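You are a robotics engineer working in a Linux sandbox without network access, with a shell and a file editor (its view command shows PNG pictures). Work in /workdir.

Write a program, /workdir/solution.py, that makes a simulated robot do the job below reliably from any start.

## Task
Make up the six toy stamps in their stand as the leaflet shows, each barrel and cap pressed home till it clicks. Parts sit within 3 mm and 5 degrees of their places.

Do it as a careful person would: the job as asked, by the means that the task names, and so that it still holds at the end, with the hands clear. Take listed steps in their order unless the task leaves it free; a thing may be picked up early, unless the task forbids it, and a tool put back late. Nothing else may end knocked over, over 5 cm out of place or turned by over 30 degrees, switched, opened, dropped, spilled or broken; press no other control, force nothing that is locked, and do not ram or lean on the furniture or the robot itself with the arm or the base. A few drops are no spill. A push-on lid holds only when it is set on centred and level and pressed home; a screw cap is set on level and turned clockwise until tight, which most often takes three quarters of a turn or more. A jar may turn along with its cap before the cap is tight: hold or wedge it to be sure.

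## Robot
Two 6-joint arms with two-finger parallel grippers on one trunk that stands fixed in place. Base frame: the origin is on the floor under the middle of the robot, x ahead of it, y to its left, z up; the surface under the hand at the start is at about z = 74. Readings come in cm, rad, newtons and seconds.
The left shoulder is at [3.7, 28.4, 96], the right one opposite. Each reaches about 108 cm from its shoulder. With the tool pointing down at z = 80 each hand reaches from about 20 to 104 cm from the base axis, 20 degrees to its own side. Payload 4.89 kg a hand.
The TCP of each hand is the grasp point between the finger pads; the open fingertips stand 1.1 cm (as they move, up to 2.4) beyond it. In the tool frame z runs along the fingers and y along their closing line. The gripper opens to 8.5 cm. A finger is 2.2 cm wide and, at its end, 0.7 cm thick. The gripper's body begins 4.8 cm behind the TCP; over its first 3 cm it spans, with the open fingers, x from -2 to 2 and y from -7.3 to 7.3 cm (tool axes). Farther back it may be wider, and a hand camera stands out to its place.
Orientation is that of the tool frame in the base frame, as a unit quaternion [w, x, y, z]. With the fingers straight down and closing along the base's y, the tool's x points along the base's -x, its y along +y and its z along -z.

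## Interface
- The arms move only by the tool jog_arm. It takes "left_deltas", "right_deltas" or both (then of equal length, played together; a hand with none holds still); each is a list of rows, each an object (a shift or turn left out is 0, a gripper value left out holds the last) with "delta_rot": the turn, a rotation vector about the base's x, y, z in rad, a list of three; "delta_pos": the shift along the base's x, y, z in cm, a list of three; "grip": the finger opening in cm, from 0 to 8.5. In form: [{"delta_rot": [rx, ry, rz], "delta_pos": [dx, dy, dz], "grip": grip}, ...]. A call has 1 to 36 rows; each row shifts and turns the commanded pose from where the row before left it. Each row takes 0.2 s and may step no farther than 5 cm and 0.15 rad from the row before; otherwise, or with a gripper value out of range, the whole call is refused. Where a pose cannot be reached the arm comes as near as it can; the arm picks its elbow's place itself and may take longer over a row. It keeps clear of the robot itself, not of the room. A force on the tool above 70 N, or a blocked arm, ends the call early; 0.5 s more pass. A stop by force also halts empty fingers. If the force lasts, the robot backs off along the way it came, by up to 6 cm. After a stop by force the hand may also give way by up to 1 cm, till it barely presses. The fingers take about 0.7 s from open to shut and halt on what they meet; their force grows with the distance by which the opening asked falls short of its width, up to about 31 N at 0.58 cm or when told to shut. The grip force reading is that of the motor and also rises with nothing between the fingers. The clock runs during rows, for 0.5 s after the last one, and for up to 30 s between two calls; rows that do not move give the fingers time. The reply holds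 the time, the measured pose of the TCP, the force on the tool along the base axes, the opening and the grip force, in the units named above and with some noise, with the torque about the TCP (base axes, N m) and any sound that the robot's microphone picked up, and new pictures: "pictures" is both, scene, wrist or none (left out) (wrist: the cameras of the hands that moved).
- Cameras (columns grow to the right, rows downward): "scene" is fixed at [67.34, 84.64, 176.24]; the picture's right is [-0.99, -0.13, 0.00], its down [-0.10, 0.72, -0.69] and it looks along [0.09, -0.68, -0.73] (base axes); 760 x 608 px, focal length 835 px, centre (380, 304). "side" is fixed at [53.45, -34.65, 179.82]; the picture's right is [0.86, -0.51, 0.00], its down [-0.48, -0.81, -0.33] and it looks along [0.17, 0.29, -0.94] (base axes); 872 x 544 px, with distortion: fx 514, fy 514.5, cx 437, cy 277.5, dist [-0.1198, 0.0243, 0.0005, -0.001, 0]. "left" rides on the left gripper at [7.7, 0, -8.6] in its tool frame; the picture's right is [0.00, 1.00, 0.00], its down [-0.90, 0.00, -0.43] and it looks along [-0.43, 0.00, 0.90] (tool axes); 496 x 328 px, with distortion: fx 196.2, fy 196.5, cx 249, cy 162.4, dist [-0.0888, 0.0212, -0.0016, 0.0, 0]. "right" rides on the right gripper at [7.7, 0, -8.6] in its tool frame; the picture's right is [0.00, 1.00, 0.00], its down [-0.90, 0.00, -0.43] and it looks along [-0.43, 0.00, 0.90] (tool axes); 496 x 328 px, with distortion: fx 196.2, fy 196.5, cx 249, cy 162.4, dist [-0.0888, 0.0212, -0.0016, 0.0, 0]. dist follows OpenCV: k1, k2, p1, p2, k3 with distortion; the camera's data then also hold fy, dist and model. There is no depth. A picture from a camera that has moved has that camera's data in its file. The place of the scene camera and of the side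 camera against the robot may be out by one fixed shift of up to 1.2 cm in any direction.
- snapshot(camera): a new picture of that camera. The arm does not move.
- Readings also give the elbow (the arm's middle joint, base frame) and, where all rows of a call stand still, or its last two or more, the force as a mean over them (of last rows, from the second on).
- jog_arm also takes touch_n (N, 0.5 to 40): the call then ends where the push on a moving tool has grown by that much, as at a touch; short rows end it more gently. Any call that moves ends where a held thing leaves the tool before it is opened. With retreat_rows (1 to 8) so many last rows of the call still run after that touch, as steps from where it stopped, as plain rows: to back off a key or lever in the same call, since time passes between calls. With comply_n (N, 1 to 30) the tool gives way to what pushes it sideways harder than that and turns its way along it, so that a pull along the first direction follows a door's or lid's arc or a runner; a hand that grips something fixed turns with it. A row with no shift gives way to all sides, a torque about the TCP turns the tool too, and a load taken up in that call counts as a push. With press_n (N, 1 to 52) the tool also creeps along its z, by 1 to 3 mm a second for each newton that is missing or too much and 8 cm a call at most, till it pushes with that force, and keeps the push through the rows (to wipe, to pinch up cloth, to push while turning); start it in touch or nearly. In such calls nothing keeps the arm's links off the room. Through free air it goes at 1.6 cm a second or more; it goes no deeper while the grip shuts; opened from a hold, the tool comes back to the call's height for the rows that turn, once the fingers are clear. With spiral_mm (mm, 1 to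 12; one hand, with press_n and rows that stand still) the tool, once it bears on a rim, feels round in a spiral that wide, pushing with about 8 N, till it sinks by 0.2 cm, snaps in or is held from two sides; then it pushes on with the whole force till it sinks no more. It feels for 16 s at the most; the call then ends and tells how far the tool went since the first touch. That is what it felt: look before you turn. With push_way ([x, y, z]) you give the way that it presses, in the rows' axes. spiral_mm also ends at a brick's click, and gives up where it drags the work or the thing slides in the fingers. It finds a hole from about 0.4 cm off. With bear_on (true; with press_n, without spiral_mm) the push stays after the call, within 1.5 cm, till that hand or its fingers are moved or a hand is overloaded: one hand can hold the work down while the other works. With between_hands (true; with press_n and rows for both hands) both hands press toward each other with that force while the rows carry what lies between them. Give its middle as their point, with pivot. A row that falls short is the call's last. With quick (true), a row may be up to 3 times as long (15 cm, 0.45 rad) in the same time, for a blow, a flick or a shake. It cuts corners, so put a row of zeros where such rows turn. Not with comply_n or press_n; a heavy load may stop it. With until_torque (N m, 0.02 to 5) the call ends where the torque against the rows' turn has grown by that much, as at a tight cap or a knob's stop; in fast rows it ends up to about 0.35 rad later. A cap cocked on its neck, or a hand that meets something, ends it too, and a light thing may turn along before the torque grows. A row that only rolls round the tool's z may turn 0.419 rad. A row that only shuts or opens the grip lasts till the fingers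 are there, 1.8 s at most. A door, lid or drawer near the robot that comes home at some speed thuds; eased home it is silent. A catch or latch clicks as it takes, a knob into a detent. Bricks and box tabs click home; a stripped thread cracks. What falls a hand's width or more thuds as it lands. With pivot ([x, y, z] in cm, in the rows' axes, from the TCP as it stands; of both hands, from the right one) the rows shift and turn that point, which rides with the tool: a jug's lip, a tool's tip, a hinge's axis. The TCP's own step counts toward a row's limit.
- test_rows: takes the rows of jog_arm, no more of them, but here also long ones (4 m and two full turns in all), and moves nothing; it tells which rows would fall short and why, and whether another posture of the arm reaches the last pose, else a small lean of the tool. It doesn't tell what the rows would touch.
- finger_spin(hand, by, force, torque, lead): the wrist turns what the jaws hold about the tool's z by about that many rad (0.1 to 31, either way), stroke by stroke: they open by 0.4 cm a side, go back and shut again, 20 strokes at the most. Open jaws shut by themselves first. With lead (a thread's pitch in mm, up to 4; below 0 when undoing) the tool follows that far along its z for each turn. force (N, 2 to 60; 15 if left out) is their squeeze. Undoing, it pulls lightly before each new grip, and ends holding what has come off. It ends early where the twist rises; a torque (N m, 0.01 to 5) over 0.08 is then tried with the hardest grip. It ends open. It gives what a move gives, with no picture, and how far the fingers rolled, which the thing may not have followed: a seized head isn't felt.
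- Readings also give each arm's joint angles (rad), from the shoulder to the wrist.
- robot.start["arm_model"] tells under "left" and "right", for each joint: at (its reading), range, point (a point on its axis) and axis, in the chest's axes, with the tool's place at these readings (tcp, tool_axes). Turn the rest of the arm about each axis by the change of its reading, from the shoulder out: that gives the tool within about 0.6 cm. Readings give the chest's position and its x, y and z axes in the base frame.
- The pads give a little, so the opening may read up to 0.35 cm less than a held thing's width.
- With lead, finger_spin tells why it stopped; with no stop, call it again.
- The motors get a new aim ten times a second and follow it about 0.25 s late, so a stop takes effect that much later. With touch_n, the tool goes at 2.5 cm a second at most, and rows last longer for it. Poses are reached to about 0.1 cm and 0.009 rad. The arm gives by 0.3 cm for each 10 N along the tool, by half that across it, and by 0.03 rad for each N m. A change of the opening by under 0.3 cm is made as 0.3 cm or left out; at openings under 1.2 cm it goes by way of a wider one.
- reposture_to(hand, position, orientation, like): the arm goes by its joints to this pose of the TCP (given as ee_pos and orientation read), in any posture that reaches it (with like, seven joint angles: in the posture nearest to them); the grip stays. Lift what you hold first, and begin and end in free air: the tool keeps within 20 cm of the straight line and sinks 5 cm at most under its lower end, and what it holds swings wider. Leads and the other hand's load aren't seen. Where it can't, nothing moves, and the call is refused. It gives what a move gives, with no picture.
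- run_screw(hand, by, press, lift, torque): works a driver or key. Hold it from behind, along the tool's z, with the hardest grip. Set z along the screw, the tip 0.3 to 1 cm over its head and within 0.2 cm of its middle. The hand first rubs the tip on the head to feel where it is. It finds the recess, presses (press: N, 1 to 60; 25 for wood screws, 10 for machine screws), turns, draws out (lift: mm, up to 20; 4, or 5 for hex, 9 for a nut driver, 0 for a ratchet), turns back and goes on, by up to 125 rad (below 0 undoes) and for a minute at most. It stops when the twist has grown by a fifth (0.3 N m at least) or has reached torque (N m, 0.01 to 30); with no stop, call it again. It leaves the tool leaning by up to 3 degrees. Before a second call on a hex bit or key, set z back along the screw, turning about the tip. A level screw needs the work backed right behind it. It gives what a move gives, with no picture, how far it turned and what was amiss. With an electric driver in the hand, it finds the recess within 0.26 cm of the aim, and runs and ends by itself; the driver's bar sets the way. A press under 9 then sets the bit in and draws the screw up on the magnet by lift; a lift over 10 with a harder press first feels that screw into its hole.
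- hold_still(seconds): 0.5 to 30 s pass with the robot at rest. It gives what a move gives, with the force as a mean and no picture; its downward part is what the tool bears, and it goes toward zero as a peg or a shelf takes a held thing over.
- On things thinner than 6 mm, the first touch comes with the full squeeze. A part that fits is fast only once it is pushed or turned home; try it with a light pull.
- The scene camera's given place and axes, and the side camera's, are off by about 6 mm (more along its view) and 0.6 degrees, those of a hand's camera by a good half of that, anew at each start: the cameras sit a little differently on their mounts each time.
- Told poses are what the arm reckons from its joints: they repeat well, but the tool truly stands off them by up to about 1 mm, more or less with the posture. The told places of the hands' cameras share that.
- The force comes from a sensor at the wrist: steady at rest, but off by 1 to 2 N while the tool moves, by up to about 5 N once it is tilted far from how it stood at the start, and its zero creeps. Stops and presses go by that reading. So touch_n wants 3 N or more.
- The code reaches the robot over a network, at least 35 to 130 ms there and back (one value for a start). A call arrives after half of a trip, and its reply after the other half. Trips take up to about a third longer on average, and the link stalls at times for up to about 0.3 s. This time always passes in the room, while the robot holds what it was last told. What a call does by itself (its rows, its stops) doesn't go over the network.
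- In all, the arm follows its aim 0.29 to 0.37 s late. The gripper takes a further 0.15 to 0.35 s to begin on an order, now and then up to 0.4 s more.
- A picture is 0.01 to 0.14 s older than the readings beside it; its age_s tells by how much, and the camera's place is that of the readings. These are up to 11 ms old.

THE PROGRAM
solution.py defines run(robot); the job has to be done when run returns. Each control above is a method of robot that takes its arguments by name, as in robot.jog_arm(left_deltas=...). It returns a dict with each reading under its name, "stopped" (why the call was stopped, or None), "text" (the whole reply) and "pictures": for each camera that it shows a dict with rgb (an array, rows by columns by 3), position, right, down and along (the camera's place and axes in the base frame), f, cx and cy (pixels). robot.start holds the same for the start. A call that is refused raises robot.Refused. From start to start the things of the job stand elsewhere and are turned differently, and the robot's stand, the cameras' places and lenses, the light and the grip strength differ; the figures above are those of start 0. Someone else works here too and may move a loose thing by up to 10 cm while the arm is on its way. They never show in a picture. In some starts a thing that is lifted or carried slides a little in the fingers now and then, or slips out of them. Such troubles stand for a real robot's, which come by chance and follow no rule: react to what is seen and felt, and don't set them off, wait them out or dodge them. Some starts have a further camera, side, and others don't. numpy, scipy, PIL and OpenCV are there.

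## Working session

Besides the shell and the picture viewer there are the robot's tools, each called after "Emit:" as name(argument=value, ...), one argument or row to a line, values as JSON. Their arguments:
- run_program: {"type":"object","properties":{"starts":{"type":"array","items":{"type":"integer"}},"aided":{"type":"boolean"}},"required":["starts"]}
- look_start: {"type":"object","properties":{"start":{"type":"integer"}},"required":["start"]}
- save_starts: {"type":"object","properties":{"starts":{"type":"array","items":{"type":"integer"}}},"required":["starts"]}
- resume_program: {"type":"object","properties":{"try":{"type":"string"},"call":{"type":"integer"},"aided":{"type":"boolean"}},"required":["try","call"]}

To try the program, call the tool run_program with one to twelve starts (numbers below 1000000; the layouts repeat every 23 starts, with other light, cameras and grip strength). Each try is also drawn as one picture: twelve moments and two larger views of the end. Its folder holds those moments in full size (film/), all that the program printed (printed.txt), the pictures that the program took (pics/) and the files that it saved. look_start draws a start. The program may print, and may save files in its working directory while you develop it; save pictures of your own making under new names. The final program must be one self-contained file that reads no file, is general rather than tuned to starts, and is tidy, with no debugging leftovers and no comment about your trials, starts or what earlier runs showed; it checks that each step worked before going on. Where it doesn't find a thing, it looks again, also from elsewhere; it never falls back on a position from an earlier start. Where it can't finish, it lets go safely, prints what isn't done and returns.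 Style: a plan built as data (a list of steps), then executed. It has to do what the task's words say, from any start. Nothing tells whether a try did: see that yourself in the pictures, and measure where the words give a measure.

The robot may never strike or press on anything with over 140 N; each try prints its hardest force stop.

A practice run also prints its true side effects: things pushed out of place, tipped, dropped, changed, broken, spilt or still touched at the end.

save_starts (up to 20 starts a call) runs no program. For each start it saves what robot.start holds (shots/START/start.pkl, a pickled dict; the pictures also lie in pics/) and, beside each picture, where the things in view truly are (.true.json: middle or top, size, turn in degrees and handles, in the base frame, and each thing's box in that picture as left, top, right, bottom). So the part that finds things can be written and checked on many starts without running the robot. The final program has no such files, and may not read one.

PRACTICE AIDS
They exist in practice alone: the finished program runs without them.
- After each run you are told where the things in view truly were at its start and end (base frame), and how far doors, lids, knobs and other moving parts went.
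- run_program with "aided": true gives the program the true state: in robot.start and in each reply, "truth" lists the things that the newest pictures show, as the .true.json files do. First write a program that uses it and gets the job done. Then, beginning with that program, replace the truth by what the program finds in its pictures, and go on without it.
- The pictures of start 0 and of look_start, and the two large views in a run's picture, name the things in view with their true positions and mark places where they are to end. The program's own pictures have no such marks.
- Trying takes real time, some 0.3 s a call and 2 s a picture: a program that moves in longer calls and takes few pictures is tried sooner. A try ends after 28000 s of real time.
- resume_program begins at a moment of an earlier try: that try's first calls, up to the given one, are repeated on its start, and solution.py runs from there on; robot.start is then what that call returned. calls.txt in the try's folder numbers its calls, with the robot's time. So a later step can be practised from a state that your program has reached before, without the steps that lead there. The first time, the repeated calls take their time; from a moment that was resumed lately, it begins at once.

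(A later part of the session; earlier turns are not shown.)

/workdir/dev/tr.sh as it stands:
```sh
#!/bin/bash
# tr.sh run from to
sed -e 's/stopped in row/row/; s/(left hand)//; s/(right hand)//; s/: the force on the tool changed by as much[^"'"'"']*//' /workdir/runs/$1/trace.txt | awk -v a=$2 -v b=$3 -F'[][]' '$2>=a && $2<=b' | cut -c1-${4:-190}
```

View /workdir/v/a.png

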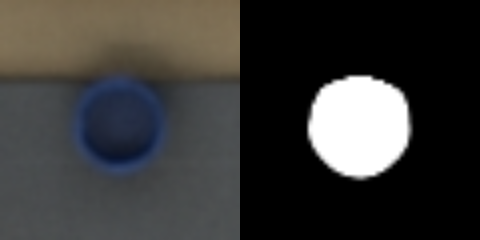

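Emit:
run_program(
  starts=[5,6,7,8,9,10,12,13,15,16,17,21],
  aided=true,
)

```text
start 5: the program ran to its end; ended at 1210 s after 434 calls; force stops 0; side effects: none; picture: runs/015_start5/film.png
truly, at the start (base frame, cm): red dust cup middle [64.5, 15.8, 75.5], turned -95.0 degrees; orange dust cup middle [87.9, 11.7, 75.5], turned 104.0 degrees; yellow dust cup middle [90.3, -33.4, 75.5], turned 146.0 degrees; green dust cup middle [82.8, 18.7, 75.5], turned -144.0 degrees; blue dust cup middle [71.4, 24.2, 75.5], turned -90.0 degrees; purple dust cup middle [68.9, 7.2, 75.5], turned -125.0 degrees; red stamp barrel middle [67.4, -47.2, 75.6], turned 66.0 degrees; red picture cap middle [69.7, 14.6, 75.3], turned -29.0 degrees; orange stamp barrel middle [71.8, -26.9, 76.2], turned 161.0 degrees; orange picture cap middle [84.8, -40.3, 75.2], turned 72.0 degrees; yellow stamp barrel middle [66.0, -27.1, 76.2], turned 166.0 degrees; yellow picture cap middle [92.6, 3.8, 75.3], turned 3.0 degrees; green stamp barrel middle [65.0, -21.1, 76.2], turned 10.0 degrees; green picture cap middle [81.8, -22.4, 75.3], turned 163.0 degrees; blue stamp barrel middle [79.9, 24.7, 76.2], turned -56.0 degrees; blue picture cap middle [92.9, -16.6, 75.3], turned 131.0 degrees
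truly, at the end (base frame, cm): red dust cup middle [82.8, 1.4, 77.5], turned -95.0 degrees; orange dust cup middle [82.8, -4.8, 77.5], turned 67.0 degrees; yellow dust cup middle [82.8, -11.0, 77.5], turned 146.0 degrees; green dust cup middle [76.6, 1.3, 77.5], turned -150.0 degrees; blue dust cup middle [76.7, -4.8, 77.5], turned -116.0 degrees; purple dust cup middle [76.6, -11.0, 77.5], turned -136.0 degrees; red stamp barrel middle [82.8, 1.4, 79.6], turned 19.0 degrees; red picture cap middle [82.8, 1.4, 81.7], turned -90.0 degrees; orange stamp barrel middle [82.8, -4.8, 79.6], turned -74.0 degrees; orange picture cap middle [82.8, -4.8, 81.7], turned 127.0 degrees; yellow stamp barrel middle [82.8, -11.0, 79.6], turned -63.0 degrees; yellow picture cap middle [82.8, -11.0, 81.7], turned -18.0 degrees; green stamp barrel middle [76.6, 1.3, 79.6], turned -111.0 degrees; green picture cap middle [76.6, 1.3, 81.7], turned -161.0 degrees; blue stamp barrel middle [76.7, -4.8, 79.6], turned -149.0 degrees; blue picture cap middle [76.7, -4.8, 81.7], turned -88.0 degrees
[68] fit the orange cup: the fingers shut to 2.5 cm, which is not the width of the orange cup
[433] All six stamps are made up.

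start 6: the program did not end by itself; ended at 97 s after 43 calls; force stops 0; side effects: none; picture: runs/015_start6/film.png
truly, at the start (base frame, cm): red dust cup middle [65.2, 11.5, 75.5], turned -13.0 degrees; orange dust cup middle [65.9, 21.5, 75.5], turned -81.0 degrees; yellow dust cup middle [92.1, -21.6, 75.5], turned 121.0 degrees; green dust cup middle [76.5, 10.6, 75.5], turned -127.0 degrees; blue dust cup middle [73.6, 20.8, 75.5], turned 43.0 degrees; purple dust cup middle [83.9, 10.3, 75.5], turned -58.0 degrees; red stamp barrel middle [78.1, -46.3, 75.8], turned -135.0 degrees; red picture cap middle [91.5, 6.7, 75.3], turned -105.0 degrees; orange stamp barrel middle [69.7, -37.2, 76.2], turned -51.0 degrees; orange picture cap middle [63.6, 0.9, 75.3], turned 126.0 degrees; yellow stamp barrel middle [85.3, -46.1, 75.9], turned -111.0 degrees; yellow picture cap middle [70.0, -0.4, 75.3], turned 7.0 degrees; green stamp barrel middle [71.0, -54.4, 75.6], turned 132.0 degrees; green picture cap middle [74.5, -22.8, 75.3], turned 92.0 degrees; blue stamp barrel middle [70.9, 14.9, 76.2], turned -13.0 degrees; blue picture cap middle [66.0, -18.3, 75.3], turned -62.0 degrees
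truly, at the end (base frame, cm): red dust cup middle [65.2, 11.5, 75.5], turned -13.0 degrees; orange dust cup middle [65.9, 21.5, 75.5], turned -81.0 degrees; yellow dust cup middle [92.1, -21.6, 75.5], turned 121.0 degrees; green dust cup middle [76.5, 10.6, 75.5], turned -127.0 degrees; blue dust cup middle [73.6, 20.8, 75.5], turned 43.0 degrees; purple dust cup middle [83.9, 10.3, 75.5], turned -58.0 degrees; red stamp barrel middle [78.1, -46.3, 75.8], turned -135.0 degrees; red picture cap middle [91.5, 6.7, 75.3], turned -105.0 degrees; orange stamp barrel middle [69.7, -37.2, 76.2], turned -51.0 degrees; orange picture cap middle [63.6, 0.9, 75.3], turned 126.0 degrees; yellow stamp barrel middle [85.3, -46.1, 75.9], turned -111.0 degrees; yellow picture cap middle [70.0, -0.4, 75.3], turned 7.0 degrees; green stamp barrel middle [71.0, -54.4, 75.6], turned 132.0 degrees; green picture cap middle [74.5, -22.8, 75.3], turned 92.0 degrees; blue stamp barrel middle [70.9, 14.9, 76.2], turned -13.0 degrees; blue picture cap middle [66.0, -18.3, 75.3], turned -62.0 degrees

start 7: the program ran to its end; ended at 1303 s after 444 calls; force stops 0; side effects: none; picture: runs/015_start7/film.png
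truly, at the start (base frame, cm): red dust cup middle [69.1, 6.7, 75.5], turned 149.0 degrees; orange dust cup middle [74.2, 21.5, 75.5], turned 142.0 degrees; yellow dust cup middle [63.4, -5.8, 75.5], turned -39.0 degrees; green dust cup middle [82.0, 10.6, 75.5], turned 24.0 degrees; blue dust cup middle [64.4, 15.6, 75.5], turned -72.0 degrees; purple dust cup middle [87.8, 7.0, 75.5], turned -67.0 degrees; red stamp barrel middle [65.6, -46.2, 75.6], turned -77.0 degrees; red picture cap middle [71.9, 14.3, 75.3], turned 104.0 degrees; orange stamp barrel middle [90.2, -6.8, 76.2], turned -25.0 degrees; orange picture cap middle [83.0, -40.9, 75.3], turned 123.0 degrees; yellow stamp barrel middle [72.9, -31.4, 76.2], turned 164.0 degrees; yellow picture cap middle [86.9, 17.9, 75.3], turned -16.0 degrees; green stamp barrel middle [93.5, -40.6, 76.2], turned 153.0 degrees; green picture cap middle [88.0, -36.6, 75.3], turned -5.0 degrees; blue stamp barrel middle [65.6, 0.7, 76.2], turned 153.0 degrees; blue picture cap middle [62.9, -33.6, 75.2], turned 2.0 degrees
truly, at the end (base frame, cm): red dust cup middle [82.8, -3.7, 77.5], turned 150.0 degrees; orange dust cup middle [82.7, -9.8, 77.5], turned 116.0 degrees; yellow dust cup middle [82.8, -16.0, 77.5], turned -64.0 degrees; green dust cup middle [76.6, -3.6, 77.5], turned 14.0 degrees; blue dust cup middle [76.6, -9.8, 77.5], turned -85.0 degrees; purple dust cup middle [76.6, -16.0, 77.5], turned -90.0 degrees; red stamp barrel middle [82.8, -3.7, 79.6], turned -165.0 degrees; red picture cap middle [82.8, -3.7, 81.7], turned -91.0 degrees; orange stamp barrel middle [82.7, -9.8, 79.6], turned -157.0 degrees; orange picture cap middle [82.7, -9.8, 81.7], turned 162.0 degrees; yellow stamp barrel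 middle [82.8, -16.0, 79.6], turned -63.0 degrees; yellow picture cap middle [82.8, -16.0, 81.7], turned -18.0 degrees; green stamp barrel middle [76.6, -3.6, 79.6], turned 117.0 degrees; green picture cap middle [76.6, -3.6, 81.7], turned 53.0 degrees; blue stamp barrel middle [76.6, -9.8, 79.6], turned 131.0 degrees; blue picture cap middle [76.6, -9.8, 81.7], turned -90.0 degrees
[443] All six stamps are made up.

start 8: the program ran to its end; ended at 1175 s after 403 calls; force stops 0; side effects: none; picture: runs/015_start8/film.png
truly, at the start (base frame, cm): red dust cup middle [81.8, 29.0, 75.5], turned -94.0 degrees; orange dust cup middle [76.5, 14.7, 75.5], turned -156.0 degrees; yellow dust cup middle [68.0, -8.4, 75.5], turned 63.0 degrees; green dust cup middle [87.8, 27.9, 75.5], turned -129.0 degrees; blue dust cup middle [64.7, 30.0, 75.5], turned 64.0 degrees; purple dust cup middle [70.0, 23.8, 75.5], turned 95.0 degrees; red stamp barrel middle [79.7, -30.9, 76.2], turned -42.0 degrees; red picture cap middle [69.7, 9.8, 75.3], turned -73.0 degrees; orange stamp barrel middle [93.6, -9.9, 76.2], turned -126.0 degrees; orange picture cap middle [63.7, 1.2, 75.3], turned 124.0 degrees; yellow stamp barrel middle [69.7, -15.8, 76.2], turned -54.0 degrees; yellow picture cap middle [90.2, 9.1, 75.3], turned 70.0 degrees; green stamp barrel middle [65.4, -28.8, 76.2], turned -71.0 degrees; green picture cap middle [93.2, 2.0, 75.3], turned -5.0 degrees; blue stamp barrel middle [69.6, 18.3, 76.2], turned 23.0 degrees; blue picture cap middle [91.5, -35.5, 75.1], turned -153.0 degrees
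truly, at the end (base frame, cm): red dust cup middle [82.8, 6.4, 77.5], turned -107.0 degrees; orange dust cup middle [82.8, 0.2, 77.5], turned -168.0 degrees; yellow dust cup middle [82.7, -6.0, 77.5], turned 60.0 degrees; green dust cup middle [76.6, 6.4, 77.5], turned -143.0 degrees; blue dust cup middle [76.6, 0.2, 77.5], turned 42.0 degrees; purple dust cup middle [76.6, -5.9, 77.5], turned 35.0 degrees; red stamp barrel middle [82.8, 6.4, 79.6], turned 169.0 degrees; red picture cap middle [82.8, 6.4, 81.7], turned -92.0 degrees; orange stamp barrel middle [82.8, 0.2, 79.6], turned -131.0 degrees; orange picture cap middle [82.8, 0.2, 81.7], turned 126.0 degrees; yellow stamp barrel middle [82.7, -6.0, 79.6], turned 178.0 degrees; yellow picture cap middle [82.7, -6.0, 81.7], turned 54.0 degrees; green stamp barrel middle [76.6, 6.4, 79.6], turned 114.0 degrees; green picture cap middle [76.6, 6.4, 81.7], turned -17.0 degrees; blue stamp barrel middle [76.6, 0.2, 79.6], turned -157.0 degrees; blue picture cap middle [76.6, 0.2, 81.7], turned -90.0 degrees
[402] All six stamps are made up.

start 9: the program ran to its end; ended at 1291 s after 423 calls; force stops 0; side effects: none; picture: runs/015_start9/film.png
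truly, at the start (base frame, cm): red dust cup middle [69.4, 13.6, 75.5], turned -148.0 degrees; orange dust cup middle [86.0, 20.0, 75.5], turned -46.0 degrees; yellow dust cup middle [71.7, -31.6, 75.5], turned 124.0 degrees; green dust cup middle [76.5, 12.3, 75.5], turned 91.0 degrees; blue dust cup middle [76.4, 19.2, 75.5], turned -90.0 degrees; purple dust cup middle [96.0, 12.8, 75.5], turned 127.0 degrees; red stamp barrel middle [95.9, -6.6, 76.2], turned 133.0 degrees; red picture cap middle [90.4, 6.5, 75.3], turned 33.0 degrees; orange stamp barrel middle [81.7, -35.4, 76.2], turned -150.0 degrees; orange picture cap middle [95.0, -26.0, 75.3], turned 3.0 degrees; yellow stamp barrel middle [68.5, -5.6, 76.2], turned -136.0 degrees; yellow picture cap middle [97.6, 6.5, 75.3], turned -127.0 degrees; green stamp barrel middle [86.2, -41.9, 76.2], turned 71.0 degrees; green picture cap middle [92.5, -36.9, 75.3], turned -55.0 degrees; blue stamp barrel middle [85.2, 7.9, 76.2], turned 58.0 degrees; blue picture cap middle [72.0, -17.1, 75.3], turned -108.0 degrees
truly, at the end (base frame, cm): red dust cup middle [87.8, -3.6, 77.5], turned -158.0 degrees; orange dust cup middle [87.7, -9.8, 77.5], turned -59.0 degrees; yellow dust cup middle [87.8, -16.1, 77.5], turned 149.0 degrees; green dust cup middle [81.6, -3.6, 77.5], turned 80.0 degrees; blue dust cup middle [81.6, -9.8, 77.5], turned -103.0 degrees; purple dust cup middle [81.5, -16.0, 77.5], turned 97.0 degrees; red stamp barrel middle [87.8, -3.6, 79.6], turned -74.0 degrees; red picture cap middle [87.8, -3.6, 81.7], turned -89.0 degrees; orange stamp barrel middle [87.7, -9.8, 79.6], turned -81.0 degrees; orange picture cap middle [87.7, -9.8, 81.7], turned 17.0 degrees; yellow stamp barrel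 middle [87.8, -16.1, 79.6], turned -95.0 degrees; yellow picture cap middle [87.8, -16.1, 81.7], turned -162.0 degrees; green stamp barrel middle [81.6, -3.6, 79.6], turned 139.0 degrees; green picture cap middle [81.6, -3.6, 81.7], turned -18.0 degrees; blue stamp barrel middle [81.6, -9.8, 79.6], turned -179.0 degrees; blue picture cap middle [81.6, -9.8, 81.7], turned -92.0 degrees
[422] All six stamps are made up.

start 10: the program ran to its end; ended at 1209 s after 433 calls; force stops 0; side effects: none; picture: runs/015_start10/film.png
truly, at the start (base frame, cm): red dust cup middle [77.6, 19.5, 75.5], turned -11.0 degrees; orange dust cup middle [66.9, 8.0, 75.5], turned -141.0 degrees; yellow dust cup middle [65.7, -13.9, 75.5], turned -118.0 degrees; green dust cup middle [84.9, 31.0, 75.5], turned -179.0 degrees; blue dust cup middle [92.8, 24.2, 75.5], turned 58.0 degrees; purple dust cup middle [74.3, 31.0, 75.5], turned -37.0 degrees; red stamp barrel middle [80.3, -29.8, 76.2], turned -111.0 degrees; red picture cap middle [85.0, 13.3, 75.3], turned -68.0 degrees; orange stamp barrel middle [78.6, -16.4, 76.2], turned 34.0 degrees; orange picture cap middle [85.7, -20.0, 75.3], turned -137.0 degrees; yellow stamp barrel middle [71.7, -13.0, 76.2], turned 129.0 degrees; yellow picture cap middle [84.2, 20.7, 75.3], turned -137.0 degrees; green stamp barrel middle [74.1, -44.8, 75.6], turned 99.0 degrees; green picture cap middle [65.2, -29.7, 75.3], turned 15.0 degrees; blue stamp barrel middle [68.7, 28.5, 76.2], turned -3.0 degrees; blue picture cap middle [66.1, -6.1, 75.3], turned 28.0 degrees
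truly, at the end (base frame, cm): red dust cup middle [82.8, 6.3, 77.5], turned -26.0 degrees; orange dust cup middle [82.7, 0.2, 77.5], turned -126.0 degrees; yellow dust cup middle [82.7, -6.0, 77.5], turned -119.0 degrees; green dust cup middle [76.6, 6.4, 77.5], turned 150.0 degrees; blue dust cup middle [76.5, 0.2, 77.5], turned 54.0 degrees; purple dust cup middle [76.6, -5.9, 77.5], turned -61.0 degrees; red stamp barrel middle [82.8, 6.3, 79.6], turned 173.0 degrees; red picture cap middle [82.8, 6.3, 81.7], turned -90.0 degrees; orange stamp barrel middle [82.7, 0.2, 79.6], turned -156.0 degrees; orange picture cap middle [82.7, 0.2, 81.7], turned -126.0 degrees; yellow stamp barrel middle [82.7, -6.0, 79.6], turned -61.0 degrees; yellow picture cap middle [82.7, -6.0, 81.7], turned -162.0 degrees; green stamp barrel middle [76.6, 6.4, 79.6], turned 178.0 degrees; green picture cap middle [76.6, 6.4, 81.7], turned 53.0 degrees; blue stamp barrel middle [76.5, 0.2, 79.6], turned -160.0 degrees; blue picture cap middle [76.5, 0.2, 81.7], turned -90.0 degrees
[432] All six stamps are made up.

start 12: the program ran to its end; ended at 1247 s after 441 calls; force stops 0; side effects: none; picture: runs/015_start12/film.png
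truly, at the start (base frame, cm): red dust cup middle [82.3, 23.2, 75.5], turned -48.0 degrees; orange dust cup middle [77.3, 13.5, 75.5], turned 73.0 degrees; yellow dust cup middle [85.9, -36.4, 75.5], turned -91.0 degrees; green dust cup middle [91.8, 4.2, 75.5], turned -30.0 degrees; blue dust cup middle [66.7, 9.4, 75.5], turned -68.0 degrees; purple dust cup middle [64.4, 21.9, 75.5], turned -144.0 degrees; red stamp barrel middle [99.3, -30.1, 75.6], turned -148.0 degrees; red picture cap middle [72.1, 11.9, 75.3], turned 96.0 degrees; orange stamp barrel middle [63.7, -7.6, 76.2], turned 128.0 degrees; orange picture cap middle [94.8, -18.3, 75.1], turned 1.0 degrees; yellow stamp barrel middle [65.3, -38.3, 76.2], turned 47.0 degrees; yellow picture cap middle [67.4, 2.9, 75.3], turned 90.0 degrees; green stamp barrel middle [73.9, -27.2, 76.2], turned 76.0 degrees; green picture cap middle [82.2, -17.7, 75.3], turned -37.0 degrees; blue stamp barrel middle [86.0, 11.8, 76.2], turned 20.0 degrees; blue picture cap middle [88.7, -21.8, 75.3], turned -59.0 degrees
truly, at the end (base frame, cm): red dust cup middle [82.8, 1.3, 77.5], turned -62.0 degrees; orange dust cup middle [82.7, -4.8, 77.5], turned 61.0 degrees; yellow dust cup middle [82.7, -11.0, 77.5], turned -90.0 degrees; green dust cup middle [76.6, 1.3, 77.5], turned -31.0 degrees; blue dust cup middle [76.6, -4.8, 77.5], turned -80.0 degrees; purple dust cup middle [76.5, -11.0, 77.5], turned -154.0 degrees; red stamp barrel middle [82.8, 1.3, 79.6], turned -20.0 degrees; red picture cap middle [82.8, 1.3, 81.7], turned -91.0 degrees; orange stamp barrel middle [82.7, -4.8, 79.6], turned -61.0 degrees; orange picture cap middle [82.8, -4.8, 81.7], turned 18.0 degrees; yellow stamp barrel middle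 [82.7, -11.0, 79.6], turned 176.0 degrees; yellow picture cap middle [82.7, -11.0, 81.7], turned 52.0 degrees; green stamp barrel middle [76.6, 1.3, 79.6], turned 131.0 degrees; green picture cap middle [76.6, 1.3, 81.7], turned -18.0 degrees; blue stamp barrel middle [76.6, -4.8, 79.6], turned 158.0 degrees; blue picture cap middle [76.6, -4.8, 81.7], turned -90.0 degrees
[440] All six stamps are made up.

start 13: the program ran to its end; ended at 1192 s after 411 calls; force stops 0; side effects: none; picture: runs/015_start13/film.png
truly, at the start (base frame, cm): red dust cup middle [76.7, 28.8, 75.5], turned 98.0 degrees; orange dust cup middle [74.5, 15.1, 75.5], turned -44.0 degrees; yellow dust cup middle [93.5, -12.9, 75.5], turned 21.0 degrees; green dust cup middle [71.1, 21.9, 75.5], turned -15.0 degrees; blue dust cup middle [68.8, 30.1, 75.5], turned 22.0 degrees; purple dust cup middle [90.7, 22.0, 75.5], turned -158.0 degrees; red stamp barrel middle [81.6, -31.3, 76.2], turned -165.0 degrees; red picture cap middle [65.0, 9.0, 75.3], turned -3.0 degrees; orange stamp barrel middle [91.8, -6.2, 76.2], turned 142.0 degrees; orange picture cap middle [65.8, -0.1, 75.3], turned 132.0 degrees; yellow stamp barrel middle [92.6, -30.9, 76.2], turned -24.0 degrees; yellow picture cap middle [82.3, 21.4, 75.3], turned 160.0 degrees; green stamp barrel middle [79.9, -16.8, 76.2], turned 178.0 degrees; green picture cap middle [65.1, -14.4, 75.3], turned -105.0 degrees; blue stamp barrel middle [65.8, 22.4, 76.2], turned 6.0 degrees; blue picture cap middle [67.6, -32.0, 75.3], turned -107.0 degrees
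truly, at the end (base frame, cm): red dust cup middle [82.8, 6.4, 77.5], turned 86.0 degrees; orange dust cup middle [82.7, 0.1, 77.5], turned -57.0 degrees; yellow dust cup middle [82.8, -6.0, 77.5], turned 6.0 degrees; green dust cup middle [76.6, 6.3, 77.5], turned -28.0 degrees; blue dust cup middle [76.6, 0.1, 77.5], turned -3.0 degrees; purple dust cup middle [76.5, -6.1, 77.5], turned 178.0 degrees; red stamp barrel middle [82.8, 6.4, 79.6], turned -61.0 degrees; red picture cap middle [82.8, 6.4, 81.7], turned -91.0 degrees; orange stamp barrel middle [82.7, 0.1, 79.6], turned -132.0 degrees; orange picture cap middle [82.7, 0.1, 81.7], turned 125.0 degrees; yellow stamp barrel middle [82.8, -6.0, 79.6], turned -158.0 degrees; yellow picture cap middle [82.8, -6.0, 81.7], turned 127.0 degrees; green stamp barrel middle [76.6, 6.3, 79.6], turned 140.0 degrees; green picture cap middle [76.6, 6.3, 81.7], turned -91.0 degrees; blue stamp barrel middle [76.6, 0.1, 79.6], turned -177.0 degrees; blue picture cap middle [76.6, 0.1, 81.7], turned -90.0 degrees
[410] All six stamps are made up.

start 15: the program ran to its end; ended at 1601 s after 538 calls; force stops 0; side effects: none; picture: runs/015_start15/film.png
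truly, at the start (base frame, cm): red dust cup middle [94.2, 24.4, 75.5], turned -102.0 degrees; orange dust cup middle [73.7, 23.7, 75.5], turned 48.0 degrees; yellow dust cup middle [92.6, -19.2, 75.5], turned 48.0 degrees; green dust cup middle [85.9, 25.0, 75.5], turned -4.0 degrees; blue dust cup middle [89.2, 8.8, 75.5], turned 76.0 degrees; purple dust cup middle [97.9, 16.7, 75.5], turned -49.0 degrees; red stamp barrel middle [97.3, -25.2, 76.2], turned -177.0 degrees; red picture cap middle [70.4, 17.1, 75.3], turned -118.0 degrees; orange stamp barrel middle [79.4, -35.6, 76.2], turned -106.0 degrees; orange picture cap middle [80.3, -27.4, 75.3], turned -65.0 degrees; yellow stamp barrel middle [96.3, -34.5, 76.2], turned 78.0 degrees; yellow picture cap middle [97.3, 5.6, 75.3], turned 90.0 degrees; green stamp barrel middle [92.0, -47.1, 75.6], turned 109.0 degrees; green picture cap middle [94.9, -13.8, 75.3], turned 179.0 degrees; blue stamp barrel middle [76.7, 11.0, 76.2], turned 83.0 degrees; blue picture cap middle [69.6, -39.3, 75.3], turned 117.0 degrees
truly, at the end (base frame, cm): red dust cup middle [87.6, 1.2, 77.5], turned -120.0 degrees; orange dust cup middle [87.6, -5.0, 77.5], turned 24.0 degrees; yellow dust cup middle [87.5, -11.2, 77.5], turned 36.0 degrees; green dust cup middle [81.5, 1.3, 77.5], turned -18.0 degrees; blue dust cup middle [81.4, -4.8, 77.5], turned 112.0 degrees; purple dust cup middle [81.3, -11.0, 77.5], turned -61.0 degrees; red stamp barrel middle [87.6, 1.2, 79.6], turned -97.0 degrees; red picture cap middle [87.6, 1.2, 81.7], turned -91.0 degrees; orange stamp barrel middle [87.6, -5.0, 79.6], turned -154.0 degrees; orange picture cap middle [87.6, -5.0, 81.7], turned -54.0 degrees; yellow stamp barrel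 middle [87.5, -11.2, 79.6], turned 179.0 degrees; yellow picture cap middle [87.5, -11.2, 81.7], turned 53.0 degrees; green stamp barrel middle [81.5, 1.3, 79.6], turned -126.0 degrees; green picture cap middle [81.5, 1.3, 81.7], turned -161.0 degrees; blue stamp barrel middle [81.4, -4.8, 79.6], turned -180.0 degrees; blue picture cap middle [81.4, -4.8, 81.7], turned -89.0 degrees
[175] fit the red cap: the fingers shut to 2.2 cm, which is not the width of the red cap
[318] fit the purple cup: the purple cup is not seen on its seat
[351] fit the purple cup: the purple cup is not seen on its seat
[384] fit the purple cup: the purple cup is not seen on its seat
[527] check the purple stamp: there is no place from which to look at [108.  -0.  75.]
[537] All six stamps are made up.

start 16: the program ran to its end; ended at 1195 s after 407 calls; force stops 0; side effects: none; picture: runs/015_start16/film.png
truly, at the start (base frame, cm): red dust cup middle [79.9, 24.2, 75.5], turned -90.0 degrees; orange dust cup middle [77.7, 17.0, 75.5], turned 94.0 degrees; yellow dust cup middle [87.2, -26.9, 75.5], turned -77.0 degrees; green dust cup middle [92.2, 7.0, 75.5], turned 163.0 degrees; blue dust cup middle [73.7, 24.3, 75.5], turned 139.0 degrees; purple dust cup middle [87.2, 25.9, 75.5], turned -105.0 degrees; red stamp barrel middle [89.8, -6.6, 76.2], turned 92.0 degrees; red picture cap middle [72.6, 8.9, 75.3], turned -42.0 degrees; orange stamp barrel middle [100.7, -33.5, 75.6], turned 140.0 degrees; orange picture cap middle [91.7, -18.5, 75.3], turned 6.0 degrees; yellow stamp barrel middle [61.8, 3.3, 75.9], turned 135.0 degrees; yellow picture cap middle [84.3, 12.3, 75.3], turned 1.0 degrees; green stamp barrel middle [73.6, -34.6, 76.2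], turned -9.0 degrees; green picture cap middle [69.4, -2.3, 75.3], turned -152.0 degrees; blue stamp barrel middle [65.2, 18.4, 76.2], turned -23.0 degrees; blue picture cap middle [63.4, -31.4, 75.3], turned 142.0 degrees
truly, at the end (base frame, cm): red dust cup middle [82.8, 1.4, 77.5], turned -100.0 degrees; orange dust cup middle [82.8, -4.8, 77.5], turned 81.0 degrees; yellow dust cup middle [82.8, -11.0, 77.5], turned -77.0 degrees; green dust cup middle [76.6, 1.4, 77.5], turned 162.0 degrees; blue dust cup middle [76.6, -4.9, 77.5], turned 118.0 degrees; purple dust cup middle [76.6, -11.0, 77.5], turned -130.0 degrees; red stamp barrel middle [82.8, 1.4, 79.6], turned -92.0 degrees; red picture cap middle [82.8, 1.4, 81.7], turned -90.0 degrees; orange stamp barrel middle [82.8, -4.8, 79.6], turned 59.0 degrees; orange picture cap middle [82.8, -4.8, 81.7], turned 19.0 degrees; yellow stamp barrel middle [82.8, -11.0, 79.6], turned 83.0 degrees; yellow picture cap middle [82.8, -11.0, 81.7], turned -17.0 degrees; green stamp barrel middle [76.6, 1.4, 79.6], turned 172.0 degrees; green picture cap middle [76.6, 1.4, 81.7], turned -161.0 degrees; blue stamp barrel middle [76.6, -4.9, 79.6], turned -160.0 degrees; blue picture cap middle [76.6, -4.9, 81.7], turned -91.0 degrees
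[406] All six stamps are made up.

start 17: the program ran to its end; ended at 1194 s after 420 calls; force stops 0; side effects: none; picture: runs/015_start17/film.png
truly, at the start (base frame, cm): red dust cup middle [78.0, 34.5, 75.5], turned -18.0 degrees; orange dust cup middle [92.5, 27.0, 75.5], turned 109.0 degrees; yellow dust cup middle [77.9, -8.2, 75.5], turned -45.0 degrees; green dust cup middle [73.0, 21.5, 75.5], turned -117.0 degrees; blue dust cup middle [70.0, 36.6, 75.5], turned -33.0 degrees; purple dust cup middle [84.1, 28.2, 75.5], turned -10.0 degrees; red stamp barrel middle [81.3, -19.1, 76.2], turned 91.0 degrees; red picture cap middle [70.5, 15.3, 75.3], turned 83.0 degrees; orange stamp barrel middle [70.0, 4.2, 76.2], turned 20.0 degrees; orange picture cap middle [64.8, -20.2, 75.3], turned -59.0 degrees; yellow stamp barrel middle [63.7, -4.4, 76.2], turned 133.0 degrees; yellow picture cap middle [67.4, 28.6, 75.3], turned -42.0 degrees; green stamp barrel middle [71.7, -15.7, 76.2], turned 92.0 degrees; green picture cap middle [94.8, -22.1, 75.1], turned -120.0 degrees; blue stamp barrel middle [79.5, 20.1, 76.2], turned 28.0 degrees; blue picture cap middle [68.9, -29.0, 75.3], turned 167.0 degrees
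truly, at the end (base frame, cm): red dust cup middle [82.7, 11.4, 77.5], turned -31.0 degrees; orange dust cup middle [82.8, 5.2, 77.5], turned 95.0 degrees; yellow dust cup middle [82.8, -1.1, 77.5], turned -60.0 degrees; green dust cup middle [76.6, 11.3, 77.5], turned -129.0 degrees; blue dust cup middle [76.6, 5.1, 77.5], turned -58.0 degrees; purple dust cup middle [76.6, -1.1, 77.5], turned -33.0 degrees; red stamp barrel middle [82.7, 11.4, 79.6], turned -55.0 degrees; red picture cap middle [82.7, 11.4, 81.7], turned -91.0 degrees; orange stamp barrel middle [82.8, 5.2, 79.6], turned 104.0 degrees; orange picture cap middle [82.8, 5.2, 81.7], turned -55.0 degrees; yellow stamp barrel middle [82.8, -1.1, 79.6], turned -66.0 degrees; yellow picture cap middle [82.8, -1.1, 81.7], turned -91.0 degrees; green stamp barrel middle [76.6, 11.3, 79.6], turned 127.0 degrees; green picture cap middle [76.6, 11.3, 81.7], turned -90.0 degrees; blue stamp barrel middle [76.6, 5.1, 79.6], turned -153.0 degrees; blue picture cap middle [76.6, 5.1, 81.7], turned -92.0 degrees
[419] All six stamps are made up.

start 21: the program ran to its end; ended at 1411 s after 468 calls; force stops 0; side effects: none; picture: runs/015_start21/film.png
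truly, at the start (base frame, cm): red dust cup middle [71.6, 12.0, 75.5], turned -121.0 degrees; orange dust cup middle [89.3, 12.9, 75.5], turned 84.0 degrees; yellow dust cup middle [66.5, -9.4, 75.5], turned 148.0 degrees; green dust cup middle [83.2, 11.9, 75.5], turned -177.0 degrees; blue dust cup middle [64.6, -1.4, 75.5], turned -107.0 degrees; purple dust cup middle [92.9, 4.9, 75.5], turned -41.0 degrees; red stamp barrel middle [92.0, -6.6, 76.2], turned -149.0 degrees; red picture cap middle [64.5, 16.2, 75.3], turned 89.0 degrees; orange stamp barrel middle [61.9, -17.1, 75.8], turned 150.0 degrees; orange picture cap middle [64.5, -31.3, 75.3], turned 57.0 degrees; yellow stamp barrel middle [91.8, -17.0, 76.2], turned 164.0 degrees; yellow picture cap middle [85.0, 19.5, 75.3], turned -98.0 degrees; green stamp barrel middle [85.9, -43.3, 76.2], turned 95.0 degrees; green picture cap middle [64.6, -37.0, 75.3], turned -47.0 degrees; blue stamp barrel middle [77.1, 18.1, 76.2], turned 130.0 degrees; blue picture cap middle [70.8, -42.9, 75.3], turned -53.0 degrees
truly, at the end (base frame, cm): red dust cup middle [82.8, -3.6, 77.5], turned -131.0 degrees; orange dust cup middle [82.7, -9.8, 77.5], turned 60.0 degrees; yellow dust cup middle [82.8, -16.0, 77.5], turned 134.0 degrees; green dust cup middle [76.6, -3.6, 77.5], turned 171.0 degrees; blue dust cup middle [76.6, -9.8, 77.5], turned -129.0 degrees; purple dust cup middle [76.6, -16.1, 77.5], turned -53.0 degrees; red stamp barrel middle [82.8, -3.6, 79.6], turned -168.0 degrees; red picture cap middle [82.8, -3.6, 81.7], turned -91.0 degrees; orange stamp barrel middle [82.7, -9.8, 79.6], turned -179.0 degrees; orange picture cap middle [82.7, -9.8, 81.7], turned 54.0 degrees; yellow stamp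 barrel middle [82.8, -16.0, 79.6], turned -179.0 degrees; yellow picture cap middle [82.8, -16.0, 81.7], turned -91.0 degrees; green stamp barrel middle [76.6, -3.6, 79.6], turned 150.0 degrees; green picture cap middle [76.6, -3.6, 81.7], turned -17.0 degrees; blue stamp barrel middle [76.6, -9.8, 79.6], turned -127.0 degrees; blue picture cap middle [76.6, -9.8, 81.7], turned -89.0 degrees
[467] All six stamps are made up.
```

```bash
cd /workdir; cat runs/015_start6/printed.txt | tail -20; tail -3 runs/015_start6/calls.txt | cut -c1-300; cat runs/015_start6/trace.txt; ls -la runs/015_start6; dev/tr.sh 015_start15 0 75 170 | head -40
```

```text
41 92.0 s jog_arm
42 96.4 s jog_arm
43 97.3 s jog_arm
total 14892
drwxr-xr-x  4 agent agent     4096 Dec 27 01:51 .
drwxr-xr-x 43 agent agent     4096 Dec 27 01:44 ..
-rw-r--r--  1 agent agent      760 Jan  1  1970 calls.txt
drwxr-xr-x  2 agent agent     4096 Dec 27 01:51 film
-rw-r--r--  1 agent agent  1374877 Jan  1  1970 film.png
-rw-r--r--  1 agent agent 13763657 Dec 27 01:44 log.pkl
drwxr-xr-x  2 agent agent     4096 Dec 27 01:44 pics
-rw-r--r--  1 agent agent        0 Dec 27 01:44 printed.txt
-rw-r--r--  1 agent agent    82902 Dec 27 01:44 solution.py
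-rw-r--r--  1 agent agent        0 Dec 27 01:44 trace.txt
[45] find: red cup 0.85 [94.3, 24.43, 75.5] tilt 0.0 ax -122 x 0.0
[45] plan: 0.2 left w3.3/4.3/0 lean 12 tilt 12 roll -3 stop None
[48]    left {'touch_n': 5} z 77.98 F [0.0, 0.1, 0.6] w 4.28 []
[52] load: red cup d [-0.06, 0.05, 0.07] rot [-0.0, 0.0, 0.0] world [89.38, 4.42, 80.92] tilt 0.1 ax -26 x -11.4
[52] find_seat: [0.1, -0.02, 0.0]
[55]    left {'touch_n': 4} z 80.46 F [0.9, 0.6, 1.5] w 3.29 ['row 11 ']
[56]    left {'touch_n': 6} z 80.24 F [0.6, 0.5, -0.5] w 3.29 ['row 6 ']
[60] inspect: red cup [87.79, 1.36, 77.49] tilt 0.0 ax 27 x 0.2 off [0.02, 0.01, -0.01]
[62] find: orange cup 0.87 [73.77, 23.73, 75.5] tilt 0.0 ax -151 x 0.0
[62] plan: 0.7 left w3.3/4.3/0 lean 18 tilt 18 roll -4 stop None
[65]    left {'touch_n': 5} z 78.02 F [-0.8, -0.6, 0.6] w 4.37 []
[69] load: orange cup d [-0.02, 0.06, -0.01] rot [-0.0, -0.0, 0.0] world [89.26, -3.24, 83.5] tilt 0.3 ax 133 x -23.4
[69] find_seat: [0.03, -0.0, 0.0]
[72]    left {'touch_n': 4} z 80.43 F [0.4, -0.6, -0.5] w 3.29 ['row 10 ']
[73]    left {'touch_n': 6} z 79.99 F [-0.6, -0.3, 2.1] w 3.29 ['row 10 ']
```

```bash
cd /workdir; dev/tr.sh 015_start15 300 420 170; dev/tr.sh 015_start15 515 540 170
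```

```text
[301]    left {'touch_n': 4} z 81.20 F [-1.0, 0.1, 0.6] w 3.24 ['row 6 ']
[302]    left {'touch_n': 6} z 81.11 F [-0.6, 0.1, 0.7] w 3.24 ['row 5 ']
[303]    left {'press_n': 8, 'spiral_mm': 3, 'push_way': [0, 0, -1]} z 80.67 F [-0.5, -0.2, 0.8] w 3.24 ['the left tool went since the first touch: [-0.36, 0.13, -0.46]',
[306] load: purple cup d [-0.07, 0.02, 0.23] rot [-0.0, 0.0, 0.0] world [83.18, -11.05, 83.35] tilt 0.2 ax -24 x -23.9
[306] find_seat: [-0.18, -0.06, 0.0]
[309]    left {'touch_n': 4} z 81.14 F [-1.0, 0.6, 1.0] w 3.24 ['row 9 ']
[310]    left {'touch_n': 6} z 81.13 F [-0.7, 0.4, 1.5] w 3.24 ['row 5 ']
[311]    left {'press_n': 8, 'spiral_mm': 3, 'push_way': [0, 0, -1]} z 80.65 F [-0.6, 0.2, 0.8] w 3.24 ['the left tool went since the first touch: [-0.3, 0.03, -0.48]', '
[318] inspect: purple cup None built 0
[318] !!! fit the purple cup: the purple cup is not seen on its seat
[322] inspect: purple cup None built 0
[326] find: purple cup 0.76 [81.14, -11.01, 77.45] tilt 3.9 ax 76 x -0.1
[326] plan: 0.1 right w3.3/4.3/0 lean -6 tilt 10 roll -33 stop None
[329]    right {'touch_n': 5} z 79.84 F [0.6, 0.7, 1.1] w 4.28 []
[333] load: purple cup d [-0.02, -0.01, -0.04] rot [0.0, -0.0, 0.0] world [81.68, -7.95, 80.98] tilt 0.3 ax 161 x 0.1
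[333] find_seat: [-0.0, -0.13, 0.0]
[336]    right {'touch_n': 4} z 80.61 F [0.4, -0.2, 1.0] w 3.31 ['row 8 ']
[337]    right {'touch_n': 6} z 80.61 F [0.6, 0.3, 1.4] w 3.31 ['row 5 ']
[340] load: purple cup d [0.01, -0.02, -0.02] rot [0.0, 0.0, 0.0] world [81.66, -8.12, 81.05] tilt 0.2 ax -146 x 0.1
[340] find_seat: [-0.0, -0.11, 0.0]
[343]    right {'touch_n': 4} z 80.62 F [0.1, 0.8, 1.4] w 3.31 ['row 8 ']
[344]    right {'touch_n': 6} z 80.62 F [0.4, 0.7, 1.6] w 3.31 ['row 5 ']
[345]    right {'press_n': 8, 'spiral_mm': 3, 'push_way': [0, 0, -1]} z 79.95 F [1.1, 1.1, 1.6] w 3.31 ['the right tool went since the first touch: [-0.48, 0.05, -0.63]',
[351] inspect: purple cup None built 0
[351] !!! fit the purple cup: the purple cup is not seen on its seat
[354] inspect: purple cup None built 0
[358] find: purple cup 0.71 [81.16, -11.01, 77.41] tilt 5.0 ax -77 x 0.0
[358] plan: 0.2 right w3.3/4.3/0 lean 6 tilt 3 roll 61 stop None
[362]    right {'touch_n': 5} z 79.82 F [1.3, 0.2, 0.7] w 4.28 []
[366] load: purple cup d [-0.03, -0.01, -0.01] rot [0.0, -0.0, -0.0] world [81.71, -14.03, 81.07] tilt 0.2 ax -52 x 12.0
[366] find_seat: [-0.08, 0.01, 0.0]
[369]    right {'touch_n': 4} z 80.62 F [1.2, 0.9, 1.5] w 3.36 ['row 8 ']
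[370]    right {'touch_n': 6} z 80.62 F [0.9, 1.2, 1.3] w 3.36 ['row 5 ']
[373] load: purple cup d [0.0, -0.01, -0.01] rot [0.0, -0.0, -0.0] world [81.55, -13.94, 80.99] tilt 0.4 ax 110 x 24.1
[373] find_seat: [-0.17, -0.17, 0.0]
[376]    right {'touch_n': 4} z 80.55 F [1.7, 0.8, 0.9] w 3.36 ['row 9 ']
[377]    right {'touch_n': 6} z 80.54 F [1.8, 0.5, 1.2] w 3.36 ['row 5 ']
[378]    right {'press_n': 8, 'spiral_mm': 3, 'push_way': [0, 0, -1]} z 79.98 F [1.2, 0.5, 1.3] w 3.36 ['the right tool went since the first touch: [-0.35, 0.05, -0.56]',
[384] inspect: purple cup None built 0
[384] !!! fit the purple cup: the purple cup is not seen on its seat
[388] inspect: purple cup [81.26, -11.06, 77.51] tilt 0.0 ax -156 x 0.2 off [-0.4, -0.09, 0.01]
[390] find: green barrel 0.82 [92.15, -47.02, 75.58] tilt 93.4 ax -161 x 18.7
[390] plan: 2.2 right w3.25/4.25/0 lean -48 tilt 45 roll -30 stop None
[393]    right {'touch_n': 5} z 76.71 F [0.6, -0.1, -1.0] w 4.32 []
[398] load: green barrel d [0.03, -0.02, 0.03] rot [-0.0, 0.0, -0.0] world [75.64, 2.79, 83.09] tilt 0.1 ax -126 x -47.9
[398] find_seat: [-0.16, -0.01, -0.0]
[401]    right {'touch_n': 4} z 80.99 F [1.5, 1.0, 0.7] w 3.24 ['row 17 ']
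[405] inspect: green barrel [81.47, 1.33, 79.54] tilt 0.0 ax 41 x 0.2 off [-0.15, -0.0, -0.01]
[407]    right {'touch_n': 24} z 84.15 F [-0.4, -0.3, 2.9] w 0.0 ['heard: snap', 'row 26 ']
[411] find: blue barrel 0.91 [76.5, 11.04, 76.18] tilt 93.4 ax 83 x -96.9
[411] plan: 1.1 left w3.25/4.25/0 lean 48 tilt 45 roll -79 stop None
[414]    left {'touch_n': 5} z 77.27 F [-0.2, -1.7, 0.0] w 4.32 []
[418] load: blue barrel d [0.03, 0.05, 0.04] rot [0.0, -0.0, -0.0] world [83.11, -3.32, 85.52] tilt 0.2 ax 90 x 12.5
[418] find_seat: [-0.18, -0.01, -0.0]
[515] inspect: orange cap [87.57, -5.02, 81.67] tilt 0.0 ax -120 x -107.5 off [-0.22, -0.22, -0.03]
[519] inspect: yellow cap [87.46, -11.15, 81.67] tilt 0.0 ax -112 x -1.3 off [-0.35, -0.2, -0.03]
[521] inspect: green cap [81.46, 1.32, 81.68] tilt 0.0 ax 174 x 73.7 off [-0.15, -0.01, -0.02]
[523] inspect: blue cap [81.35, -4.8, 81.68] tilt 0.0 ax 154 x 1.5 off [-0.29, 0.02, -0.02]
[527] inspect: purple cap None built 0
[527] !!! check the purple stamp: there is no place from which to look at [108.  -0.  75.]
[530] inspect: purple cap [81.27, -11.04, 81.67] tilt 0.0 ax -177 x 0.2 off [-0.39, -0.07, -0.03]
[532]    right {'touch_n': 24} z 84.75 F [-0.8, 0.3, 4.1] w 0.0 ['row 24 ']
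[534]    right {'touch_n': 36} z 84.75 F [0.3, -0.2, 5.0] w 0.0 ['row 28 ']
[537] inspect: purple cap [81.33, -11.02, 81.69] tilt 0.0 ax -180 x -1.3 off [-0.33, -0.05, -0.01]
[537] !!! All six stamps are made up.
```

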